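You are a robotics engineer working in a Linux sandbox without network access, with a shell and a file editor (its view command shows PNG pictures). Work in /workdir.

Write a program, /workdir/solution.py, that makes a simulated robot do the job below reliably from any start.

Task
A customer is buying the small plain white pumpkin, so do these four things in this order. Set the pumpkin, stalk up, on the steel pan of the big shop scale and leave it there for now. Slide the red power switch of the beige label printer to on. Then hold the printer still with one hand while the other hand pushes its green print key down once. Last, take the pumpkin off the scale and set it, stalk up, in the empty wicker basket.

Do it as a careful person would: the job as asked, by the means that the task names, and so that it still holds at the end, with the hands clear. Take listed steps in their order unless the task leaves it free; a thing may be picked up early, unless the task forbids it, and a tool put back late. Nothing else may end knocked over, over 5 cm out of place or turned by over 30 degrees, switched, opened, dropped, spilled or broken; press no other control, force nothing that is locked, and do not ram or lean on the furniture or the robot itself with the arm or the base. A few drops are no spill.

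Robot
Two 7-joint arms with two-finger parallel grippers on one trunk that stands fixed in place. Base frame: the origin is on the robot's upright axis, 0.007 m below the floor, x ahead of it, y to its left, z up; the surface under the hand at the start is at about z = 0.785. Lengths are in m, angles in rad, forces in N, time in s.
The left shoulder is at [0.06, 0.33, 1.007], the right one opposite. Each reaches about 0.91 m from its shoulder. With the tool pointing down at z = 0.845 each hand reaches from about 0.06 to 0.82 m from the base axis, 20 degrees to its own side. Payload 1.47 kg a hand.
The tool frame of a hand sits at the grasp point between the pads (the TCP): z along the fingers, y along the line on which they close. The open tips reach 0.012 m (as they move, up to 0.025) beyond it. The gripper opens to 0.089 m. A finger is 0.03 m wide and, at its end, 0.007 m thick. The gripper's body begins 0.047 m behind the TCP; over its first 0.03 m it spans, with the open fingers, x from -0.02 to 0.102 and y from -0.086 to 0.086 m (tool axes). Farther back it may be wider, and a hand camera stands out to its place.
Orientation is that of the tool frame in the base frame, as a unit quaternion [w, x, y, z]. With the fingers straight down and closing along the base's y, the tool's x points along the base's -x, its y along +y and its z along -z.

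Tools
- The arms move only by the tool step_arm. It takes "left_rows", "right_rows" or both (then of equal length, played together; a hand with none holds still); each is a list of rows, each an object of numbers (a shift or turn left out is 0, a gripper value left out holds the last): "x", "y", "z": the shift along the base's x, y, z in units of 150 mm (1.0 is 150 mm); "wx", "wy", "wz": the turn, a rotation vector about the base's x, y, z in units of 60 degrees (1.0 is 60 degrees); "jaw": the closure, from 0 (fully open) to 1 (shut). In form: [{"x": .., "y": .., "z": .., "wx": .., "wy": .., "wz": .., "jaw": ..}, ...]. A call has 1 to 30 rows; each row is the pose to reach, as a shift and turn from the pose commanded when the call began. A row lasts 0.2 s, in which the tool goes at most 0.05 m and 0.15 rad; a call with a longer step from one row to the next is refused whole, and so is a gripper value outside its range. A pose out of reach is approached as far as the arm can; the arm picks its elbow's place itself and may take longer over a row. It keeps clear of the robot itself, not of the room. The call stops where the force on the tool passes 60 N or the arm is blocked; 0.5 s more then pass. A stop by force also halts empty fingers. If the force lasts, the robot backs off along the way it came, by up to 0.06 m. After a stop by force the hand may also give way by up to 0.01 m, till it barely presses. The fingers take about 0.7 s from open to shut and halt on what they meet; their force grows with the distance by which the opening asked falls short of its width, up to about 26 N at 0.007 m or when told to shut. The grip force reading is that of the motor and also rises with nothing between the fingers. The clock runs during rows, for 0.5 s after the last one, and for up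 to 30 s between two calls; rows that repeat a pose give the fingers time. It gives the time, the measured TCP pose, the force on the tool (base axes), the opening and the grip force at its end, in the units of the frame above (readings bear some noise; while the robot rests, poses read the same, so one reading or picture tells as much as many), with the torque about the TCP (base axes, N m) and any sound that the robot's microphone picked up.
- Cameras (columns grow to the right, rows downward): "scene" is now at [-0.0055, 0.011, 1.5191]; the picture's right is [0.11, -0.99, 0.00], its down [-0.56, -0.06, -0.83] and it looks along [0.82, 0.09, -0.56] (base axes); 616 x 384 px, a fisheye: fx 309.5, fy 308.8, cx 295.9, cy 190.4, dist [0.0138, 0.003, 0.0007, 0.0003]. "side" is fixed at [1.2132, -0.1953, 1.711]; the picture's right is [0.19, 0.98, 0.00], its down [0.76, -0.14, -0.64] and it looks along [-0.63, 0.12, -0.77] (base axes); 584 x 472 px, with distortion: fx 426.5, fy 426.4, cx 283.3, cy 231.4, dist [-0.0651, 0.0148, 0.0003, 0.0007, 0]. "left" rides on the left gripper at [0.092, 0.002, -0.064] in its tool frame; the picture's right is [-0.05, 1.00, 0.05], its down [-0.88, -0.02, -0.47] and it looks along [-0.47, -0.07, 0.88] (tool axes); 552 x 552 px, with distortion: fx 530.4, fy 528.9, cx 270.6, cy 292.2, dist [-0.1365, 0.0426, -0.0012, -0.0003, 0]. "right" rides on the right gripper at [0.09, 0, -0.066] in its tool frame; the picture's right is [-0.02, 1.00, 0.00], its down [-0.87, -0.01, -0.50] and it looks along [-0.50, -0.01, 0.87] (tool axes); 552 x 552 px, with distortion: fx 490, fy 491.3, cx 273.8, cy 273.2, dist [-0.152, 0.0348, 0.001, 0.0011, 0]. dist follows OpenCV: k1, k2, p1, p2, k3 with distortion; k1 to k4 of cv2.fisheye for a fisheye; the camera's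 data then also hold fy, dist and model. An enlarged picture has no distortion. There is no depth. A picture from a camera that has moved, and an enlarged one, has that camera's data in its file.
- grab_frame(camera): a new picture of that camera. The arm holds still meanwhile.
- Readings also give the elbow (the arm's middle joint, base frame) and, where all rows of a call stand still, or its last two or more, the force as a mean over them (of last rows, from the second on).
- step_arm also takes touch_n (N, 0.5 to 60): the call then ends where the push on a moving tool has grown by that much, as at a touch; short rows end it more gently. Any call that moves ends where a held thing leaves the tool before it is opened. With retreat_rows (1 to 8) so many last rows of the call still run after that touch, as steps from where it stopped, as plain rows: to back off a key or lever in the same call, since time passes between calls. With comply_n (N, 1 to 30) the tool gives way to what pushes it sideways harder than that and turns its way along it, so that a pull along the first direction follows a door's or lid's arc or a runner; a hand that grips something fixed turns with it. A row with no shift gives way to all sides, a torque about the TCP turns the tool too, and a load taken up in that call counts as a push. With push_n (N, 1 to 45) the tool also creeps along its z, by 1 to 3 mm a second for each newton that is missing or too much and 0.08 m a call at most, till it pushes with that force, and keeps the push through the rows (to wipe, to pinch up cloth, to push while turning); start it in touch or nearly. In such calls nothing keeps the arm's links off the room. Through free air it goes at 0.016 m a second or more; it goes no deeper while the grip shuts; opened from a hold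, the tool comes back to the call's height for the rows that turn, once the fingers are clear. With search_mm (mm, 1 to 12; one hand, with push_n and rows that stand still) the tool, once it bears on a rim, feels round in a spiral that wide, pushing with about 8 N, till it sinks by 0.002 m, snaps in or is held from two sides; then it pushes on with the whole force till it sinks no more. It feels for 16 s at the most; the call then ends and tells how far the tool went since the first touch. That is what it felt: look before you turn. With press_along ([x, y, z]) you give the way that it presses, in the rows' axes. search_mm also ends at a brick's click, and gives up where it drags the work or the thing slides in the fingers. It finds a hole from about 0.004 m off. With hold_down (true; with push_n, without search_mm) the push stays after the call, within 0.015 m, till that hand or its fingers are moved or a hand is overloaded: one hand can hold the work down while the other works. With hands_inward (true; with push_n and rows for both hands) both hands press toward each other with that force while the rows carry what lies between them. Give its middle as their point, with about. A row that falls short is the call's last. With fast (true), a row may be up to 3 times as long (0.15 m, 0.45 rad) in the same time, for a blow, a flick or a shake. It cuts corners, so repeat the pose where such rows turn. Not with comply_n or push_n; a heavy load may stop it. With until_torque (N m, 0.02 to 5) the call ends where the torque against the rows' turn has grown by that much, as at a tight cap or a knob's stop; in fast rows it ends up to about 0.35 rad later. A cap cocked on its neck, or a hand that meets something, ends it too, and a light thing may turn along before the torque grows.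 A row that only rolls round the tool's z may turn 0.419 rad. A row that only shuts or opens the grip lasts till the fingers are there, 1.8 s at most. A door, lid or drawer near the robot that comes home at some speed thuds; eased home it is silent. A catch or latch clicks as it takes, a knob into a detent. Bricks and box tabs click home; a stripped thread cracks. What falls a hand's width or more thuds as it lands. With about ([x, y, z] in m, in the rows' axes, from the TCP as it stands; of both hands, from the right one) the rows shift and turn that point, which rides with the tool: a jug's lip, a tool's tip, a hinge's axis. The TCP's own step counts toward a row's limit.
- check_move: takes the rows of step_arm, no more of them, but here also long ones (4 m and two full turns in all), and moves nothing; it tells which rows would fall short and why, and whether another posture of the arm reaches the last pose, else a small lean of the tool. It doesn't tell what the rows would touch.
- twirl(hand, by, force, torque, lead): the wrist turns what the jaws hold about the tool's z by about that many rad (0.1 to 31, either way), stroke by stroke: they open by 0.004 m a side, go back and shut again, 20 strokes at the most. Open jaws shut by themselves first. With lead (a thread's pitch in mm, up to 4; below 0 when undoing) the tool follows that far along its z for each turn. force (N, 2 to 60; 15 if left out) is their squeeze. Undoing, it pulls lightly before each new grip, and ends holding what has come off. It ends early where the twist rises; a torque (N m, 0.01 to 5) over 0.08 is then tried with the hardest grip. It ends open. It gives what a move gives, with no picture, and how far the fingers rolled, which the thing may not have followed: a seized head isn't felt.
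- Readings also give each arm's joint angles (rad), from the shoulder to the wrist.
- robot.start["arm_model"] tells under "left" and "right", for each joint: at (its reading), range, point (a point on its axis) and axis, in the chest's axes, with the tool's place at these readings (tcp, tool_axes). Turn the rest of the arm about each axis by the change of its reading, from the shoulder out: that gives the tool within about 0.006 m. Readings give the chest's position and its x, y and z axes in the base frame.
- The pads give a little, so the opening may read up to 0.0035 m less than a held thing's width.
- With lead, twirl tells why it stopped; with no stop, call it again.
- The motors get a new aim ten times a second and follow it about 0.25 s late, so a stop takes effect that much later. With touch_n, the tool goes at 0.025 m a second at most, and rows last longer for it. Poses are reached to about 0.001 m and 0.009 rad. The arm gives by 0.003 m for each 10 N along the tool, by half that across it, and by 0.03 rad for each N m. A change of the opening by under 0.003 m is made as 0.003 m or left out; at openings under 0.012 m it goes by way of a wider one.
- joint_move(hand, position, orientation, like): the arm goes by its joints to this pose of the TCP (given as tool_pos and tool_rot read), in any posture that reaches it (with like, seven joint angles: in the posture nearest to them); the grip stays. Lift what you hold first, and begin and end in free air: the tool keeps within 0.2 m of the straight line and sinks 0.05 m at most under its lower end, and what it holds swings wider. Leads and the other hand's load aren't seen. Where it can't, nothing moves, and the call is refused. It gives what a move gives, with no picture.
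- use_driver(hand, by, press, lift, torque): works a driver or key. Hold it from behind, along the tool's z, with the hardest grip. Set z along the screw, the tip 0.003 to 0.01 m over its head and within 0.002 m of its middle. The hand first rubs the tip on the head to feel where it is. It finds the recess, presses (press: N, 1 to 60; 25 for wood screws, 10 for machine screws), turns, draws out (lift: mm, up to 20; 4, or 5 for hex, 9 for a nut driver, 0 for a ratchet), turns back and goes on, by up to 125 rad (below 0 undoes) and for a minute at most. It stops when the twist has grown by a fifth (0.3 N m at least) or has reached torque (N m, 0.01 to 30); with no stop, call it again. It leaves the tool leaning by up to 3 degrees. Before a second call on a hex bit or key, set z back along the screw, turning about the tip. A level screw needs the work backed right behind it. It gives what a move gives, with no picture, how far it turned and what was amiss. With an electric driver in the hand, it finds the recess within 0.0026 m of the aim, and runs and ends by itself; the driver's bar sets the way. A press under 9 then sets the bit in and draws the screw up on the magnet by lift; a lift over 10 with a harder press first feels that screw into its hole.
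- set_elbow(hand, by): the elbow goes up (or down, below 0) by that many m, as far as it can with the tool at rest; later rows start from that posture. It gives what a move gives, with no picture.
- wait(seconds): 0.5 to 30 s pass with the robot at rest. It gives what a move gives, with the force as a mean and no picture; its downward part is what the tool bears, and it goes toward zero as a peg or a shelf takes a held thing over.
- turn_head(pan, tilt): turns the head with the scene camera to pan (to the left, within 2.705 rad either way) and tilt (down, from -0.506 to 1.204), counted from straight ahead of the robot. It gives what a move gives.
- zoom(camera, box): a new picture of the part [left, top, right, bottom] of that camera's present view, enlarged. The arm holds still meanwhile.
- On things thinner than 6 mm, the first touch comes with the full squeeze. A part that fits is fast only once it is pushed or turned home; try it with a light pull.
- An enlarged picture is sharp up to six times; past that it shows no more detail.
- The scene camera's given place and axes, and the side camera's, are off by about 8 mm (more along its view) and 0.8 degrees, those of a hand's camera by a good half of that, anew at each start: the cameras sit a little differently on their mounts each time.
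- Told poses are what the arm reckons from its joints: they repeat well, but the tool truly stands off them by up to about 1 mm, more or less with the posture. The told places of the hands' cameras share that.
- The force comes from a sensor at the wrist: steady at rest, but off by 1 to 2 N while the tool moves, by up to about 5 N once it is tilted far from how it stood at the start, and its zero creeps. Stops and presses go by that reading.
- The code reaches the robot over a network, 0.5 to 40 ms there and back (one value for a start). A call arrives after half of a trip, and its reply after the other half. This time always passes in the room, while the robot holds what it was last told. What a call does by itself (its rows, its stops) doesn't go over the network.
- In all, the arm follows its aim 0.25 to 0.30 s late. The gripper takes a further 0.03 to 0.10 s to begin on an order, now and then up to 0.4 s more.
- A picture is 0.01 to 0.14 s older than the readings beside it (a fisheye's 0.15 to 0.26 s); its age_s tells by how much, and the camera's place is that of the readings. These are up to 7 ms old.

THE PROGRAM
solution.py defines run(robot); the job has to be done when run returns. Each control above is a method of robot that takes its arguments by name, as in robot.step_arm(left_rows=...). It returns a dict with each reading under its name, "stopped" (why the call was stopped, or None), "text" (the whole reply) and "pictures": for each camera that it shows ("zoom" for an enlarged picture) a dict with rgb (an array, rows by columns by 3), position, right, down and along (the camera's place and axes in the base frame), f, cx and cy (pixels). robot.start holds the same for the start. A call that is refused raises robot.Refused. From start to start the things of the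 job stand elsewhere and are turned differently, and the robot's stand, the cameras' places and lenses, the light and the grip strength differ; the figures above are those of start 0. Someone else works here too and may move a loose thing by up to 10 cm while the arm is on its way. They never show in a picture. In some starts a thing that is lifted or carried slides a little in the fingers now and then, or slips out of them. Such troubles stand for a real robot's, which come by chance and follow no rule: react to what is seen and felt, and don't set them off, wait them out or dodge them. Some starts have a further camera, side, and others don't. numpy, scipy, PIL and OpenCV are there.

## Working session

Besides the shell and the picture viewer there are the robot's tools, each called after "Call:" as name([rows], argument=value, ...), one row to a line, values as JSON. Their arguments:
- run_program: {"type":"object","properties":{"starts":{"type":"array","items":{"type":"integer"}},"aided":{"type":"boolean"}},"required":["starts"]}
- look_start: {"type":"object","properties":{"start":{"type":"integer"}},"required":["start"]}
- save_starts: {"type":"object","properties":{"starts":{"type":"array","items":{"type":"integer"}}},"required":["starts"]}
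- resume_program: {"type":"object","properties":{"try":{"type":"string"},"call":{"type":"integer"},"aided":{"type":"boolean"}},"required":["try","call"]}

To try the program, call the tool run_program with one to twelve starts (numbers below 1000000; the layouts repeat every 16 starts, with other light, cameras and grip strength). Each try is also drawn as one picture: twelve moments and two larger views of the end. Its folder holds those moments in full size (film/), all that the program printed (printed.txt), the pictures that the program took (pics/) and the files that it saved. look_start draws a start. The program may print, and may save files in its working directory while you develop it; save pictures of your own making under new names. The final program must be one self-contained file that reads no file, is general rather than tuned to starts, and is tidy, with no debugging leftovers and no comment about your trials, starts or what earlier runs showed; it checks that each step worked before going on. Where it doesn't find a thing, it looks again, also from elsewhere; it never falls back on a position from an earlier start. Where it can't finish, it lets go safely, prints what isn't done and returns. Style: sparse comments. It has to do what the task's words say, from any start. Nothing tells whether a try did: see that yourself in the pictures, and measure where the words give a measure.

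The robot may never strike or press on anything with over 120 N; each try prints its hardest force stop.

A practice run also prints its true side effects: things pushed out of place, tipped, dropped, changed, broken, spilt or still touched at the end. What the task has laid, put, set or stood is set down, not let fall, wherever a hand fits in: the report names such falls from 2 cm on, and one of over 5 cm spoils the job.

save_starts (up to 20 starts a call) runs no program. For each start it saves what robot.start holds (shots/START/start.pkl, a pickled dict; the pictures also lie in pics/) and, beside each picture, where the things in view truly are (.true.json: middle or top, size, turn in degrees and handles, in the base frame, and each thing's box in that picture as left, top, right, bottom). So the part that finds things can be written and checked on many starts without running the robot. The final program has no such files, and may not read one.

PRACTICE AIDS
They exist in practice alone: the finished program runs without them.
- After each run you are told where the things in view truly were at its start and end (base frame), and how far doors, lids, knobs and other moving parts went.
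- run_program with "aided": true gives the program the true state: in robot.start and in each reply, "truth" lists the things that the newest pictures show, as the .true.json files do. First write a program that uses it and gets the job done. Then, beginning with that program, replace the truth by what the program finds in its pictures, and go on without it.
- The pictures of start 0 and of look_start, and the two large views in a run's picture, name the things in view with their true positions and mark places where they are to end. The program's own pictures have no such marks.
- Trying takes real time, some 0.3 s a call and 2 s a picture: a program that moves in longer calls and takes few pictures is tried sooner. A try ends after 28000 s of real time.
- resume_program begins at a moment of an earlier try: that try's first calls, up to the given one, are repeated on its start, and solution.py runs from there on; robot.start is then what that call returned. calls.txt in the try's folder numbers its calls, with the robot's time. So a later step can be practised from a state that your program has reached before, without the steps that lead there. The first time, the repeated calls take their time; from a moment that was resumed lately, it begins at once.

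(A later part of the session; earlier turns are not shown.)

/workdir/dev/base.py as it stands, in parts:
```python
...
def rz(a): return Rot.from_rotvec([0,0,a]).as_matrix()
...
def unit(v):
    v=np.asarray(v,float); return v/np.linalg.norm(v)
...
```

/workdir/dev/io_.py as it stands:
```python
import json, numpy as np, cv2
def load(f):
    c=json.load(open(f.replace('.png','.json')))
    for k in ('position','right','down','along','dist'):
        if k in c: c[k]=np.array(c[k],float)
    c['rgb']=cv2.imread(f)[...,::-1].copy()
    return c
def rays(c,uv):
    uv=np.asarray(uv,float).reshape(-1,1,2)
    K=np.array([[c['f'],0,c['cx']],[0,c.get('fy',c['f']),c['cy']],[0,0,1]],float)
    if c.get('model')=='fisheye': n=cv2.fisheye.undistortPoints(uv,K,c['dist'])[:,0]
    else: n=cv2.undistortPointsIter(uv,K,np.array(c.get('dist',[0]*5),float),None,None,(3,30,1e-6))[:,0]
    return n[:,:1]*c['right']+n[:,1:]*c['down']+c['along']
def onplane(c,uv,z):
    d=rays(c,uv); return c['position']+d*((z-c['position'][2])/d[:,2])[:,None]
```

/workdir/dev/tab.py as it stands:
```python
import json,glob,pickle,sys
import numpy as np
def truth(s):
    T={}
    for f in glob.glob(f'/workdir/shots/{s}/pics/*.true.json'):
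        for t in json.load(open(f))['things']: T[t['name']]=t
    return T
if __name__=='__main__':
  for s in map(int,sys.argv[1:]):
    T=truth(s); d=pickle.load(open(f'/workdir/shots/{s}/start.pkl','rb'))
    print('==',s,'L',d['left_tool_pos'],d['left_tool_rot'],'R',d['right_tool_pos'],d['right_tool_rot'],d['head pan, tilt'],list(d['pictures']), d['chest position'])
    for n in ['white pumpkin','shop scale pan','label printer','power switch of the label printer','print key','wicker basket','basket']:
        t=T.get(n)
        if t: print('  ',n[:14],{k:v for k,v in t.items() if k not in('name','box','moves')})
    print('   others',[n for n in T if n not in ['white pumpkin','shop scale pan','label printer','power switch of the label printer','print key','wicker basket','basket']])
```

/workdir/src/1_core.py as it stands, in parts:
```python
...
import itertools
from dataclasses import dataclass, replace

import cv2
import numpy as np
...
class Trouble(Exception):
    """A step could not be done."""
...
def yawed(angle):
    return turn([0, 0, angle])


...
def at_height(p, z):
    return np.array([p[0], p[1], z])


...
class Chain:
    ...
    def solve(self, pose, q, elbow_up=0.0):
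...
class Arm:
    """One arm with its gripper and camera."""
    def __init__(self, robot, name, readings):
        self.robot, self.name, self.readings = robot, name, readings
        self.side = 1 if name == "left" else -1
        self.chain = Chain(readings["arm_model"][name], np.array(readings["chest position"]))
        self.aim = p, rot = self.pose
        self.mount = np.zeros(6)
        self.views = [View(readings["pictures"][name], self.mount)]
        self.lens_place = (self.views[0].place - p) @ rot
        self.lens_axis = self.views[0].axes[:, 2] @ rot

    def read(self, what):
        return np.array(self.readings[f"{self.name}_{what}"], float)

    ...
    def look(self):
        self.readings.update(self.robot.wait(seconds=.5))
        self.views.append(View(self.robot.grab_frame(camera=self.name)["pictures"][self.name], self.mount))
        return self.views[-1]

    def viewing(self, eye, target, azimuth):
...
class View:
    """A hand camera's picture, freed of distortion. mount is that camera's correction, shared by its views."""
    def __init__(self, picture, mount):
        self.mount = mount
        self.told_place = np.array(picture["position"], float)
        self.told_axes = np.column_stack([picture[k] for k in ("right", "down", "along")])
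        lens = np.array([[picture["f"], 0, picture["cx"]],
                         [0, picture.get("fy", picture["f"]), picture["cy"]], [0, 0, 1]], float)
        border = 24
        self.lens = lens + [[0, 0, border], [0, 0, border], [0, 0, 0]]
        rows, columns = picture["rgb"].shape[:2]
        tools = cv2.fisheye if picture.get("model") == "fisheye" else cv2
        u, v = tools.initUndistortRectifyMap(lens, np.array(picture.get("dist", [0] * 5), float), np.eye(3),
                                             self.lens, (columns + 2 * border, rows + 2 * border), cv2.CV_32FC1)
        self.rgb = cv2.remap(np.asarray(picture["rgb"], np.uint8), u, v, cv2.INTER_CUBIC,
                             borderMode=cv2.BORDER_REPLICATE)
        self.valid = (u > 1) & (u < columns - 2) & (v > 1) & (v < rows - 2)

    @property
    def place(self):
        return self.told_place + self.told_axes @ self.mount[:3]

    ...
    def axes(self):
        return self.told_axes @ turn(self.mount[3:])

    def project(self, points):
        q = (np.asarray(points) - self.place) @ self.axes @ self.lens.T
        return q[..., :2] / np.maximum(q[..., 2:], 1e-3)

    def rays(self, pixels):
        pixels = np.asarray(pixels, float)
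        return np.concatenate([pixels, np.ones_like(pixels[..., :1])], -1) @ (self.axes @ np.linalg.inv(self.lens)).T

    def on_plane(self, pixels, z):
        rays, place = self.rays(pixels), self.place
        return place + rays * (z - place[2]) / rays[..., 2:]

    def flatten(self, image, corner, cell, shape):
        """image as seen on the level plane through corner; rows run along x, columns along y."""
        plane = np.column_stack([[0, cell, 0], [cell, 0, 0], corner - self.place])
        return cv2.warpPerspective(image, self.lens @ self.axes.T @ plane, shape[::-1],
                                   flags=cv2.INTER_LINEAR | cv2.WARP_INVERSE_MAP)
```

View /workdir/dev/m.png

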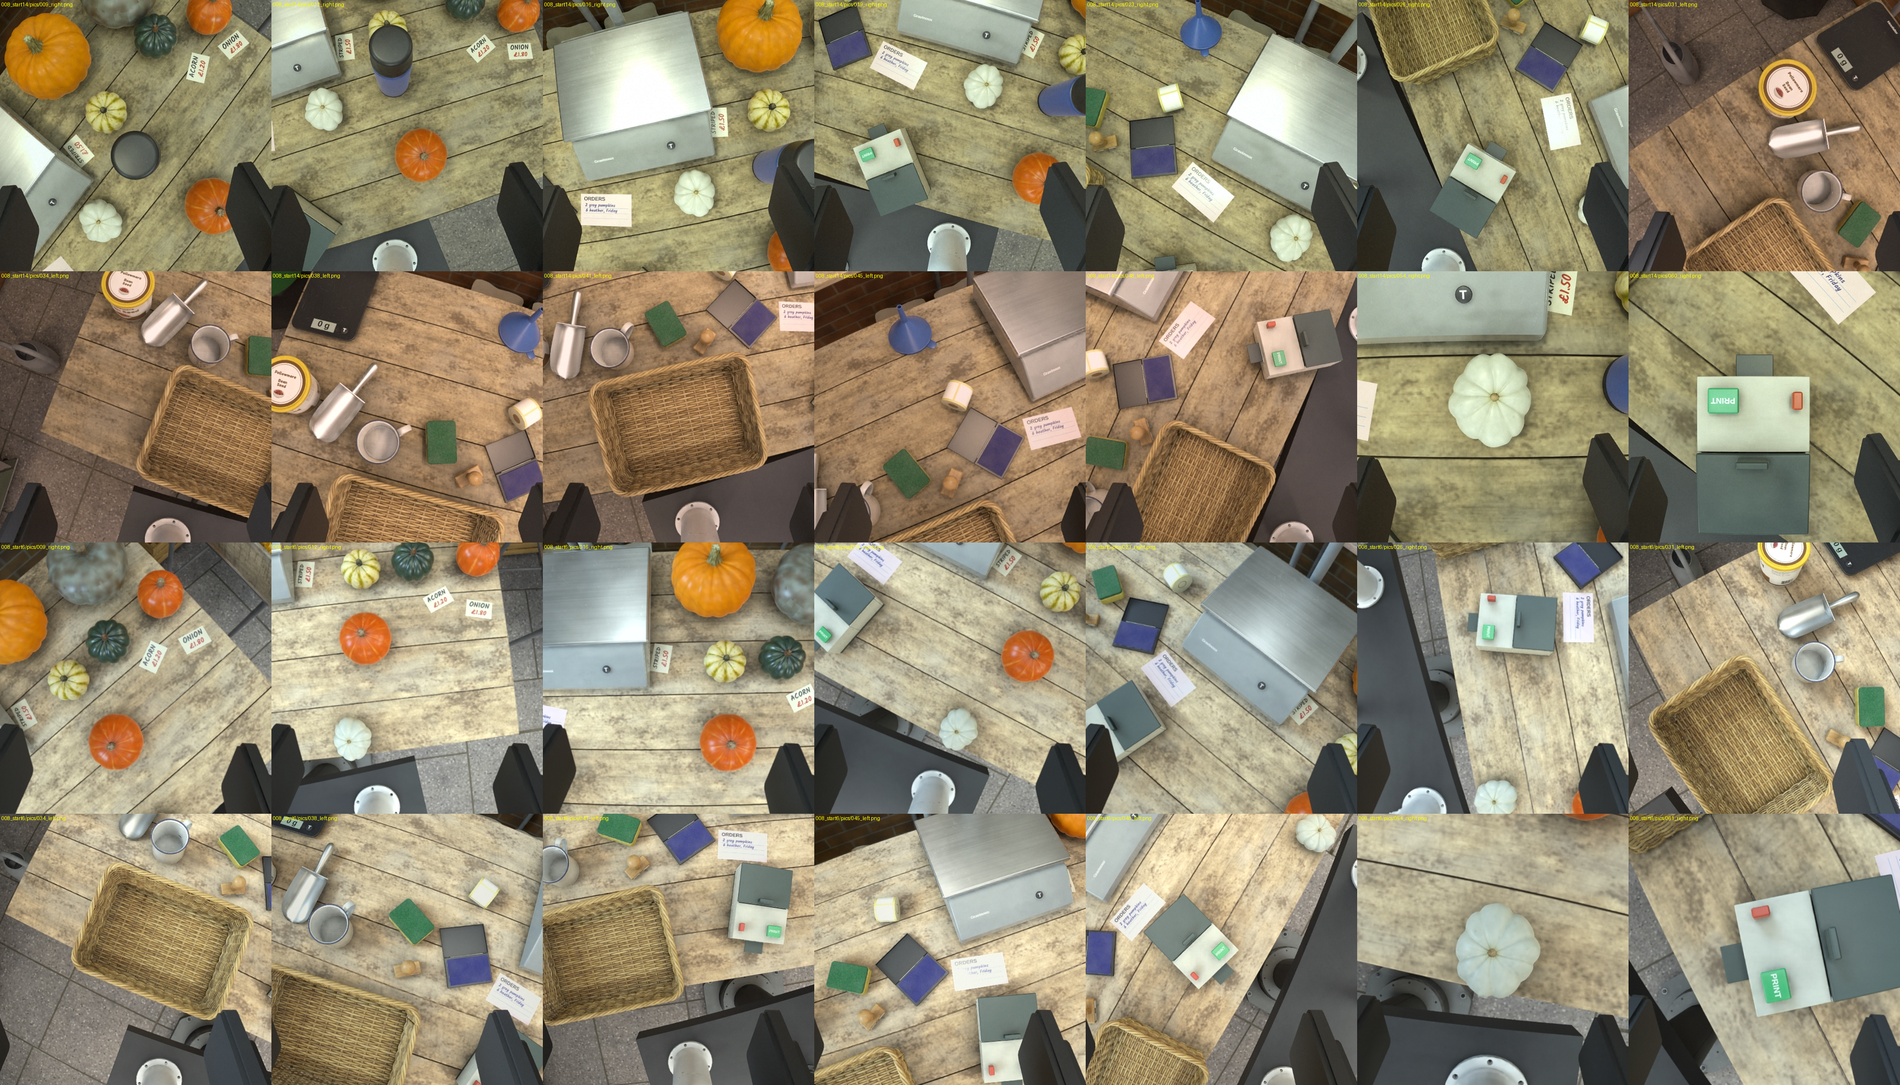

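```bash
cd /workdir && python3 - <<'E'
s=open('src/1_core.py').read()
s=s.replace('''        self.views = [View(readings["pictures"][name], self.mount)]
        self.lens_place = (self.views[0].place - p) @ rot
        self.lens_axis = self.views[0].axes[:, 2] @ rot
''','''        self.views = []
        first = self.keep(readings["pictures"][name])
        self.lens_place, self.lens_axis = (first.place - p) @ rot, first.axes[:, 2] @ rot
''')
s=s.replace('''        self.views.append(View(self.robot.grab_frame(camera=self.name)["pictures"][self.name], self.mount))
        return self.views[-1]
''','''        return self.keep(self.robot.grab_frame(camera=self.name)["pictures"][self.name])

    def keep(self, picture):
        view, (p, rot), half = View(picture, self.mount), self.pose, float(self.read("width")) / 2
        tip = .03 - .29 * half
        finger = np.array([(x, half + y, z) for x in (-.02, .02)
                           for y, z in ((-.005, tip), (.013, tip), (-.005, -.045), (.04, -.045))])
        for side in (1, -1):
            view.hide(p + finger * [1, side, 1] @ rot.T)
        self.views.append(view)
        return view
''')
s=s.replace('''(v > 1) & (v < rows - 2)
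''','''(v > 1) & (v < rows - 2))
''').replace("self.valid = (u > 1)","self.valid = np.uint8((u > 1)")
s=s.replace('''    def rays(self, pixels):''','''    def hide(self, points):
        cv2.fillConvexPoly(self.valid, cv2.convexHull(np.int32(self.project(points))), 0)

    def sample(self, image, points):
        """The values of image at points in space; zero where they are not in sight."""
        pixels = np.float32(self.project(points).reshape(-1, 2))
        count = len(pixels)
        pixels = np.resize(pixels, (count // 1000 + 1, 1000, 2))
        values = cv2.remap(image, pixels, None, cv2.INTER_LINEAR)
        values[cv2.remap(self.valid, pixels, None, cv2.INTER_NEAREST) == 0] = 0
        return values.reshape(-1, *image.shape[2:])[:count].reshape(np.shape(points)[:-1] + image.shape[2:])

    def rays(self, pixels):''')
s=s.replace('''                                   flags=cv2.INTER_LINEAR | cv2.WARP_INVERSE_MAP)
''','''                                   flags=cv2.INTER_LINEAR | cv2.WARP_INVERSE_MAP)

    @cached_property
    def tones(self):
        """Log brightness, red against green, and yellow against blue."""
        r, g, b = cv2.split(np.log(cv2.GaussianBlur(np.float32(self.rgb), (0, 0), .8) + 12))
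        return cv2.merge([(r + g + b) / 3, r - g, (r + g) / 2 - b])

    @cached_property
    def detail(self):
        """Fine structure with evened-out contrast."""
        light = self.tones[..., 0].copy()
        fine = light - cv2.GaussianBlur(light, (0, 0), 3)
        return fine / np.sqrt(cv2.GaussianBlur(fine * fine, (0, 0), 4) + .012 ** 2) * self.valid

    @cached_property
    def features(self):
        grey = cv2.cvtColor(self.rgb, cv2.COLOR_RGB2GRAY)
        sift = cv2.SIFT_create(contrastThreshold=.012, enable_precise_upscale=True)
        points = sift.detect(grey, cv2.erode(self.valid, np.ones((9, 9))))
        strongest = {(int(k.pt[0] // 14), int(k.pt[1] // 14)): k for k in sorted(points, key=lambda k: k.response)}
        points, descriptors = sift.compute(grey, list(strongest.values()))
        return np.array([k.pt for k in points]), descriptors
''')
s=s.replace("from dataclasses import dataclass, replace\n","from dataclasses import dataclass, replace\nfrom functools import cache, cached_property\n")
open('src/1_core.py','w').write(s)
E
cat > src/2_survey.py <<'E'
@cache
def matches(a, b):
    """Pixels of the same spots in two views."""
    (pa, da), (pb, db) = a.features, b.features
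    if min(len(pa), len(pb)) < 10:
        return np.zeros((0, 2)), np.zeros((0, 2))
    pairs = [m for m, n in cv2.BFMatcher().knnMatch(da, db, k=2) if m.distance < .72 * n.distance]
    pa, pb = pa[[m.queryIdx for m in pairs]], pb[[m.trainIdx for m in pairs]]
    if len(pairs) < 12:
        return pa[:0], pb[:0]
    _, agree = cv2.findHomography(pa, pb, cv2.RANSAC, 1.5)
    keep = np.flatnonzero(agree) if agree is not None and agree.sum() >= 10 else []
    keep = keep[::len(keep) // 50 + 1]
    return pa[keep], pb[keep]


def calibrate(arms):
    """Correct the cameras' mounts till all views agree on the counter's grain; returns the counter's height."""
    views = [view for arm in arms for view in arm.views]
    levels = np.arange(.55, 1.0, .004)
    pairs, heights = [], []
    for a, b in itertools.combinations(views, 2):
        pa, pb = matches(a, b)
        if len(pa) and np.linalg.norm(a.place - b.place) > .05:
            z = levels[:, None, None]
            misfit = np.median(np.linalg.norm(a.on_plane(pa, z) - b.on_plane(pb, z), axis=2), axis=1)
            pairs.append((a, b, pa, pb, misfit))
            heights += [np.argmin(misfit)] * len(pa)
    if len(pairs) < 6:
        raise Trouble("the counter can't be made out")
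    level = int(np.median(heights))
    pairs = [pair for pair in pairs if pair[4][level] < .03]
    spread = np.tile(np.repeat([.003, .006], 3), len(arms))

    def residuals(x):
        for arm, mount in zip(arms, x[1:].reshape(-1, 6)):
            arm.mount[:] = mount
        return np.concatenate([(a.on_plane(pa, x[0]) - b.on_plane(pb, x[0]))[:, :2].ravel()
                               * 700 / np.hypot(a.place[2] - x[0], b.place[2] - x[0])
                               for a, b, pa, pb, _ in pairs] + [np.tile(x[1:] / spread / 6, 36)])

    x = np.r_[levels[level], np.concatenate([arm.mount for arm in arms])]
    for tolerance in (4, .7):
        x = least_squares(residuals, x, loss="cauchy", f_scale=tolerance, x_scale=.001, ftol=1e-4).x
    residuals(x)
    return float(x[0])


class Relief:
    """Heights over a part of the counter, from the level at which the views agree."""
    CELL, LEVEL = .004, .004

    def __init__(self, views, counter, low, high, tallest=.3):
        self.low, self.counter = np.array(low), counter
        cells = np.int32((np.array(high) - low) / self.CELL)
        shape, size = tuple(2 * cells), tuple(cells[::-1])
        self.levels = np.arange(0, tallest, self.LEVEL)
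        self.agreement = np.zeros((len(self.levels), *cells), np.float32)

        def pooled(image):
            return cv2.GaussianBlur(cv2.resize(image, size, interpolation=cv2.INTER_AREA), (0, 0), 1.2)

        for i, level in enumerate(self.levels):
            corner = at_height(self.low - self.CELL / 4, counter + level)
            total, squares, count = np.zeros((3, *shape), np.float32)
            for view in views:
                flat = view.flatten(view.detail, corner, self.CELL / 2, shape)
                total += flat
                squares += flat * flat
                count += flat != 0
            pairs = np.maximum(count * (count - 1), 1)
            likeness = pooled((total * total - squares) / pairs) / (pooled(squares / np.maximum(count, 1)) + .1)
            self.agreement[i] = likeness * pooled(np.maximum(count - 1, 0) / np.maximum(count, 1))
        best = self.agreement.max(0)
        height = np.float32(self.levels[np.argmax(self.agreement - .8 * self.levels[:, None, None], 0)])
        sure = (best > .36) & (abs(height - cv2.medianBlur(height, 5)) < .01)
        self.height = np.where(ndimage.binary_opening(sure, np.ones((3, 3))), height, np.nan)

    def place_of(self, cells):
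        return self.low + np.asarray(cells) * self.CELL


E
cat > dev/off.py <<'E'
import sys,glob,pickle,time,os,re
sys.path.insert(0,'/workdir/dev')
from io_ import load
from tab import truth
exec(''.join(open(f).read() for f in sorted(glob.glob('/workdir/src/*.py'))))
np.set_printoptions(suppress=True,precision=4,linewidth=200)
def alltruth(s):
    T={}
    for k in (s%16+16,s%16,s): T.update(truth(k))
    return T
def offline(d):
    "arms with all views of a run (fingers taken as open unless a log says otherwise)"
    s=int(d.rstrip('/').split('start')[-1])
    if os.path.exists(d+'/log.pkl'):
        L=pickle.load(open(d+'/log.pkl','rb')); rd=L['start']
    else:
        L=None; rd=pickle.load(open(f'/workdir/shots/{s}/start.pkl','rb'))
    arms=[Arm(None,n,dict(rd)) for n in ('right','left')]
    for a in arms:
        if L:
            for n,pic,r in L['looks']:
                if n==a.name: a.readings.update(r); a.keep(pic).tag=r.get('tag')
            continue
        C=a.aim[1].T@a.views[0].told_axes
        for f in sorted(glob.glob(f'{d}/pics/*_{a.name}.png'))[1:]:
            c=load(f); A=np.column_stack([c[k] for k in ('right','down','along')]); R=A@C.T
            a.readings[a.name+'_tool_pos']=c['position']-R@a.lens_place
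            a.readings[a.name+'_tool_rot']=np.roll(Rotation.from_matrix(R).as_quat(),1)
            a.keep(c)
    return arms,alltruth(s)
def colour(h,top=.28):
    im=cv2.applyColorMap(np.uint8(np.clip(np.nan_to_num(h)/top*255,0,255)),cv2.COLORMAP_TURBO); im[np.isnan(h)]=128; return im
E
cat > dev/t5.py <<'E'
from off import *
ims=[]
for d in sorted(glob.glob('/workdir/runs/008_*')):
    arms,T=offline(d); extra=arms[0].views[7:]; del arms[0].views[7:]
    t=time.time(); z=calibrate(arms); t1=time.time()-t
    print(d,'%.4f'%z,T['label printer']['foot_top_z'][0],arms[0].mount,arms[1].mount,'%.1f'%t1)
    t=time.time(); R=Relief([v for a in arms for v in a.views[1:]],z,(.14,-.8),(1.04,.84)); print(time.time()-t)
    arms[0].views+=extra; z=calibrate(arms); print('   %.4f'%z,arms[0].mount,arms[1].mount)
    ims.append(np.hstack([colour(R.height)[::-1,::-1],colour(R.agreement.max(0),.8)[::-1,::-1]]))
cv2.imwrite('m.png',cv2.resize(np.vstack(ims),None,fx=2,fy=2,interpolation=0))
E
cd dev; python3 t5.py
```

```text
/workdir/runs/008_start14 0.7888 0.789 [ 0.0067  0.0032 -0.0048 -0.0073 -0.0043  0.0086] [ 0.0008 -0.0036 -0.0021 -0.0025 -0.0003 -0.0017] 3.1
1.6062612533569336
   0.7884 [ 0.0058  0.003  -0.0046 -0.0075 -0.0029  0.0084] [ 0.0007 -0.0037 -0.0018 -0.0026 -0.0001 -0.0017]
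/workdir/runs/008_start19 0.7124 0.714 [ 0.0007 -0.0003 -0.0036 -0.005   0.0116 -0.0075] [ 0.     -0.0003 -0.0092  0.0029 -0.0037  0.0036] 2.9
1.6550264358520508
   0.7127 [ 0.0009  0.0001 -0.0036 -0.0046  0.0113 -0.0074] [ 0.     -0.0001 -0.0093  0.0031 -0.0037  0.0036]
/workdir/runs/008_start2 0.7230 0.724 [ 0.0043 -0.0034 -0.0017  0.0048 -0.0058 -0.0028] [-0.0037  0.0014 -0.0009  0.0121 -0.0027  0.0025] 3.0
1.5982258319854736
   0.7234 [ 0.0045 -0.0038 -0.0016  0.0042 -0.0061 -0.0027] [-0.004   0.0013 -0.0011  0.0119 -0.0023  0.0027]
/workdir/runs/008_start6 0.7821 0.783 [ 0.002   0.0043  0.0021 -0.0035  0.0056  0.009 ] [ 0.0017 -0.0017  0.0017  0.0009 -0.0037  0.0019] 2.9
1.5512003898620605
   0.7821 [ 0.0017  0.0045  0.0022 -0.0032  0.0059  0.0092] [ 0.0016 -0.0016  0.0017  0.0011 -0.0036  0.0019]
```

View /workdir/dev/m.png

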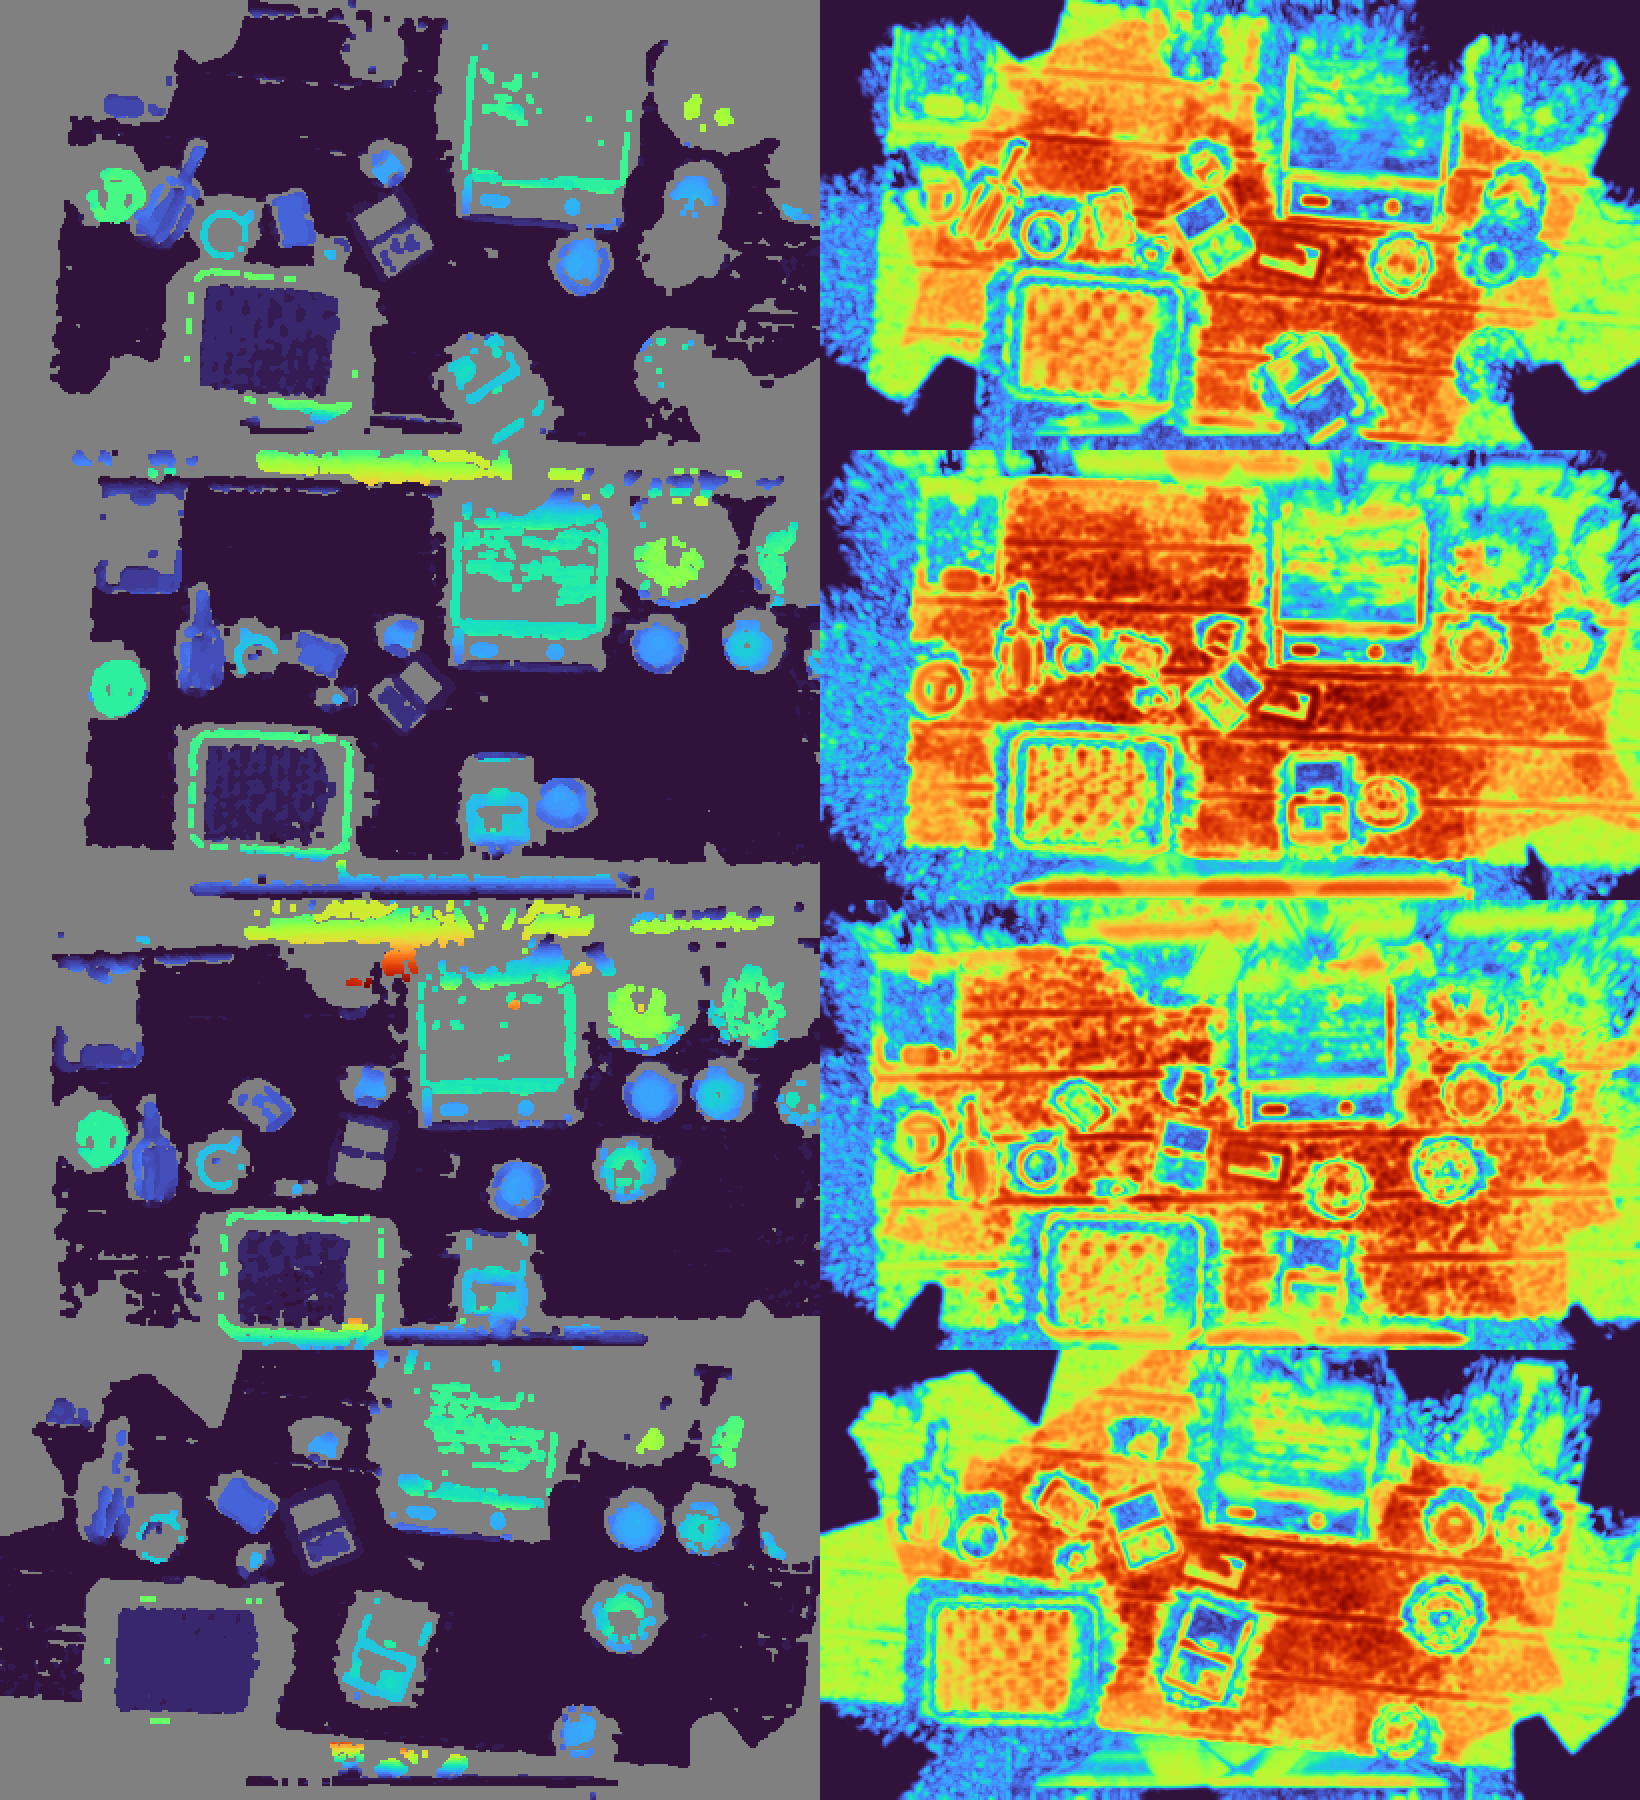

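```bash
cd /workdir/dev && cat > t6.py <<'E'
from io_ import *
from base import *
from scipy import ndimage as ndi
cams=pickle.load(open('ringfix.pkl','rb'))
s=1.055; c0=np.array([0.4092,-0.1425,0.8065+0.04*s]); n=np.radians(-2)
th=np.radians(np.arange(0,360,6)); RR=[]; st=[]
for i,c in enumerate(cams):
    u,v=project(c,c0)[0]; d=np.linalg.norm(c0-c['position']); r=c['f']/d
    yy,xx=np.mgrid[:552,:552]; rr=np.hypot(xx-u,yy-v)/r
    f=np.log(c['rgb']+12.); red=f[...,0]-f[...,2]
    us,vs=project(c,c0+[0.004,0,0.022])[0]; w=(red>0.2)*(np.hypot(xx-us,yy-vs)/r<0.012)
    if i%3<2: st.append((c['position'],unit(rays(c,[(w*xx).sum()/w.sum(),(w*yy).sum()/w.sum()])[0]),np.sqrt(w.sum()/np.pi)/r))
    if i%3: continue
    m=np.full((552,552),cv2.GC_BGD,np.uint8); m[rr<0.066]=cv2.GC_PR_BGD; m[rr<0.045]=cv2.GC_PR_FGD; m[rr<0.03]=cv2.GC_FGD
    cv2.grabCut(c['rgb'],m,None,np.zeros((1,65)),np.zeros((1,65)),4,cv2.GC_INIT_WITH_MASK)
    m=(m&1).astype(np.uint8); m=cv2.morphologyEx(m,cv2.MORPH_OPEN,cv2.getStructuringElement(2,(15,15)))
    k=max(cv2.findContours(m,0,1)[0],key=len)[:,0]
    P=(onplane(c,k,c0[2])-c0)@rz(n)
    RR.append(np.interp(th,np.arctan2(P[:,1],P[:,0]),np.hypot(P[:,0],P[:,1])+0.5/r,period=2*np.pi)/s)
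RR=np.array(RR); print(RR.std(0).max()); r=np.median(RR,0)
print(', '.join('%.1f'%(x*1000) for x in r)); print((r*np.cos(th)).min(),(r*np.cos(th)).max(),(r*np.sin(th)).min(),(r*np.sin(th)).max())
A=sum(np.eye(3)-np.outer(d,d) for p,d,_ in st); b=sum((np.eye(3)-np.outer(d,d))@p for p,d,_ in st)
X=np.linalg.solve(A,b); print('stalk',(X-[c0[0],c0[1],0.8065])@rz(n)/s,np.mean([x[2] for x in st]))
E
python3 t6.py; cat > t7.py <<'E'
from off import *
# mean agreement volumes in the frames of the scale and the basket
acc={'shop scale pan':[], 'basket':[]}
for d in sorted(glob.glob('/workdir/runs/008_*')):
    arms,T=offline(d); del arms[0].views[7:]
    z=calibrate(arms); R=Relief([v for a in arms for v in a.views[1:]],z,(.1,-.8),(1.04,.84))
    s=T['shop scale pan']['size'][0]/.296
    for n in acc:
        g=np.mgrid[0:.14:.002,-.25:.15:.002,-.2:.2:.002]; P=np.stack([g[1],g[2],g[0]],-1)*s
        yaw=np.radians((T[n]['yaw']+180)%180-90)
        P=P@yawed(yaw).T+[*T[n]['top'][:2],0]
        acc[n].append(ndimage.map_coordinates(R.agreement,[P[...,2]/R.LEVEL,(P[...,0]-R.low[0])/R.CELL,(P[...,1]-R.low[1])/R.CELL],order=1))
ims=[]
for n in acc:
    A=np.mean(acc[n],0); h=A.argmax(0)*.002; b=A.max(0)
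    ims+= [colour(np.where(b>.25,h,np.nan),.14),colour(b,.7)]
    for name,prof,o in (('x',A[:,:,60:140].mean(2),-.25),('y',A[:,85:150].mean(1),-.2),('ylogo',A[:,41:46].mean(1),-.2),('xtare',A[:,:,67:73].mean(2),-.25)):
        m=prof.max(0); print(n,name,['%.3f h%.3f %.2f'%(o+i*.002,prof[:,i].argmax()*.002,m[i]) for i in range(3,len(m)-3) if m[i]==m[i-3:i+4].max() and m[i]>.3 and prof[:,i].argmax()>0])
cv2.imwrite('m.png',cv2.resize(np.hstack([i[::-1,::-1] for i in ims]),None,fx=2,fy=2,interpolation=0))
E
python3 t7.py
```

```text
0.0014123967838889338
43.1, 43.9, 44.4, 44.8, 45.0, 44.3, 42.9, 44.9, 47.8, 49.4, 49.3, 47.7, 49.3, 51.3, 52.4, 53.7, 54.1, 51.9, 50.3, 52.2, 52.7, 51.6, 50.2, 48.3, 46.0, 43.5, 43.8, 44.3, 44.4, 44.3, 43.3, 42.9, 45.3, 47.1, 47.7, 47.6, 46.5, 44.9, 44.8, 46.0, 46.8, 47.4, 47.9, 47.7, 46.7, 45.5, 48.3, 51.1, 52.4, 52.6, 52.3, 51.8, 49.9, 47.6, 48.8, 48.3, 46.8, 44.9, 42.1, 41.7
-0.044816070615489007 0.043687750292620044 -0.04993956163475829 0.05375665280857967
stalk [0.00353588 0.00345495 0.06039348] 0.005015120694921398
shop scale pan x ['-0.120 h0.094 0.48', '-0.008 h0.104 0.35', '0.012 h0.104 0.39', '0.062 h0.104 0.38']
shop scale pan y ['-0.152 h0.104 0.50', '0.154 h0.100 0.32']
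shop scale pan ylogo ['-0.060 h0.066 0.60', '0.078 h0.062 0.71', '0.144 h0.058 0.50']
shop scale pan xtare ['-0.158 h0.066 0.63', '-0.118 h0.096 0.48', '-0.058 h0.106 0.35', '-0.036 h0.104 0.32', '-0.008 h0.104 0.37', '0.012 h0.102 0.37', '0.064 h0.104 0.42']
basket x ['-0.120 h0.118 0.46', '-0.078 h0.008 0.49', '-0.054 h0.008 0.53', '-0.022 h0.008 0.54', '-0.002 h0.008 0.55', '0.028 h0.008 0.53', '0.060 h0.008 0.55', '0.120 h0.118 0.45']
basket y ['-0.164 h0.118 0.38', '-0.080 h0.008 0.54', '-0.056 h0.008 0.51', '-0.030 h0.008 0.54', '-0.004 h0.008 0.54', '0.022 h0.008 0.54', '0.046 h0.008 0.53', '0.072 h0.008 0.56', '0.098 h0.008 0.53', '0.122 h0.008 0.54', '0.164 h0.116 0.38']
basket ylogo []
basket xtare ['-0.120 h0.116 0.46', '-0.076 h0.006 0.47', '-0.056 h0.006 0.51', '-0.038 h0.008 0.54', '-0.014 h0.006 0.53', '0.000 h0.008 0.53', '0.016 h0.008 0.52', '0.058 h0.006 0.53', '0.082 h0.008 0.51', '0.118 h0.118 0.46']
```

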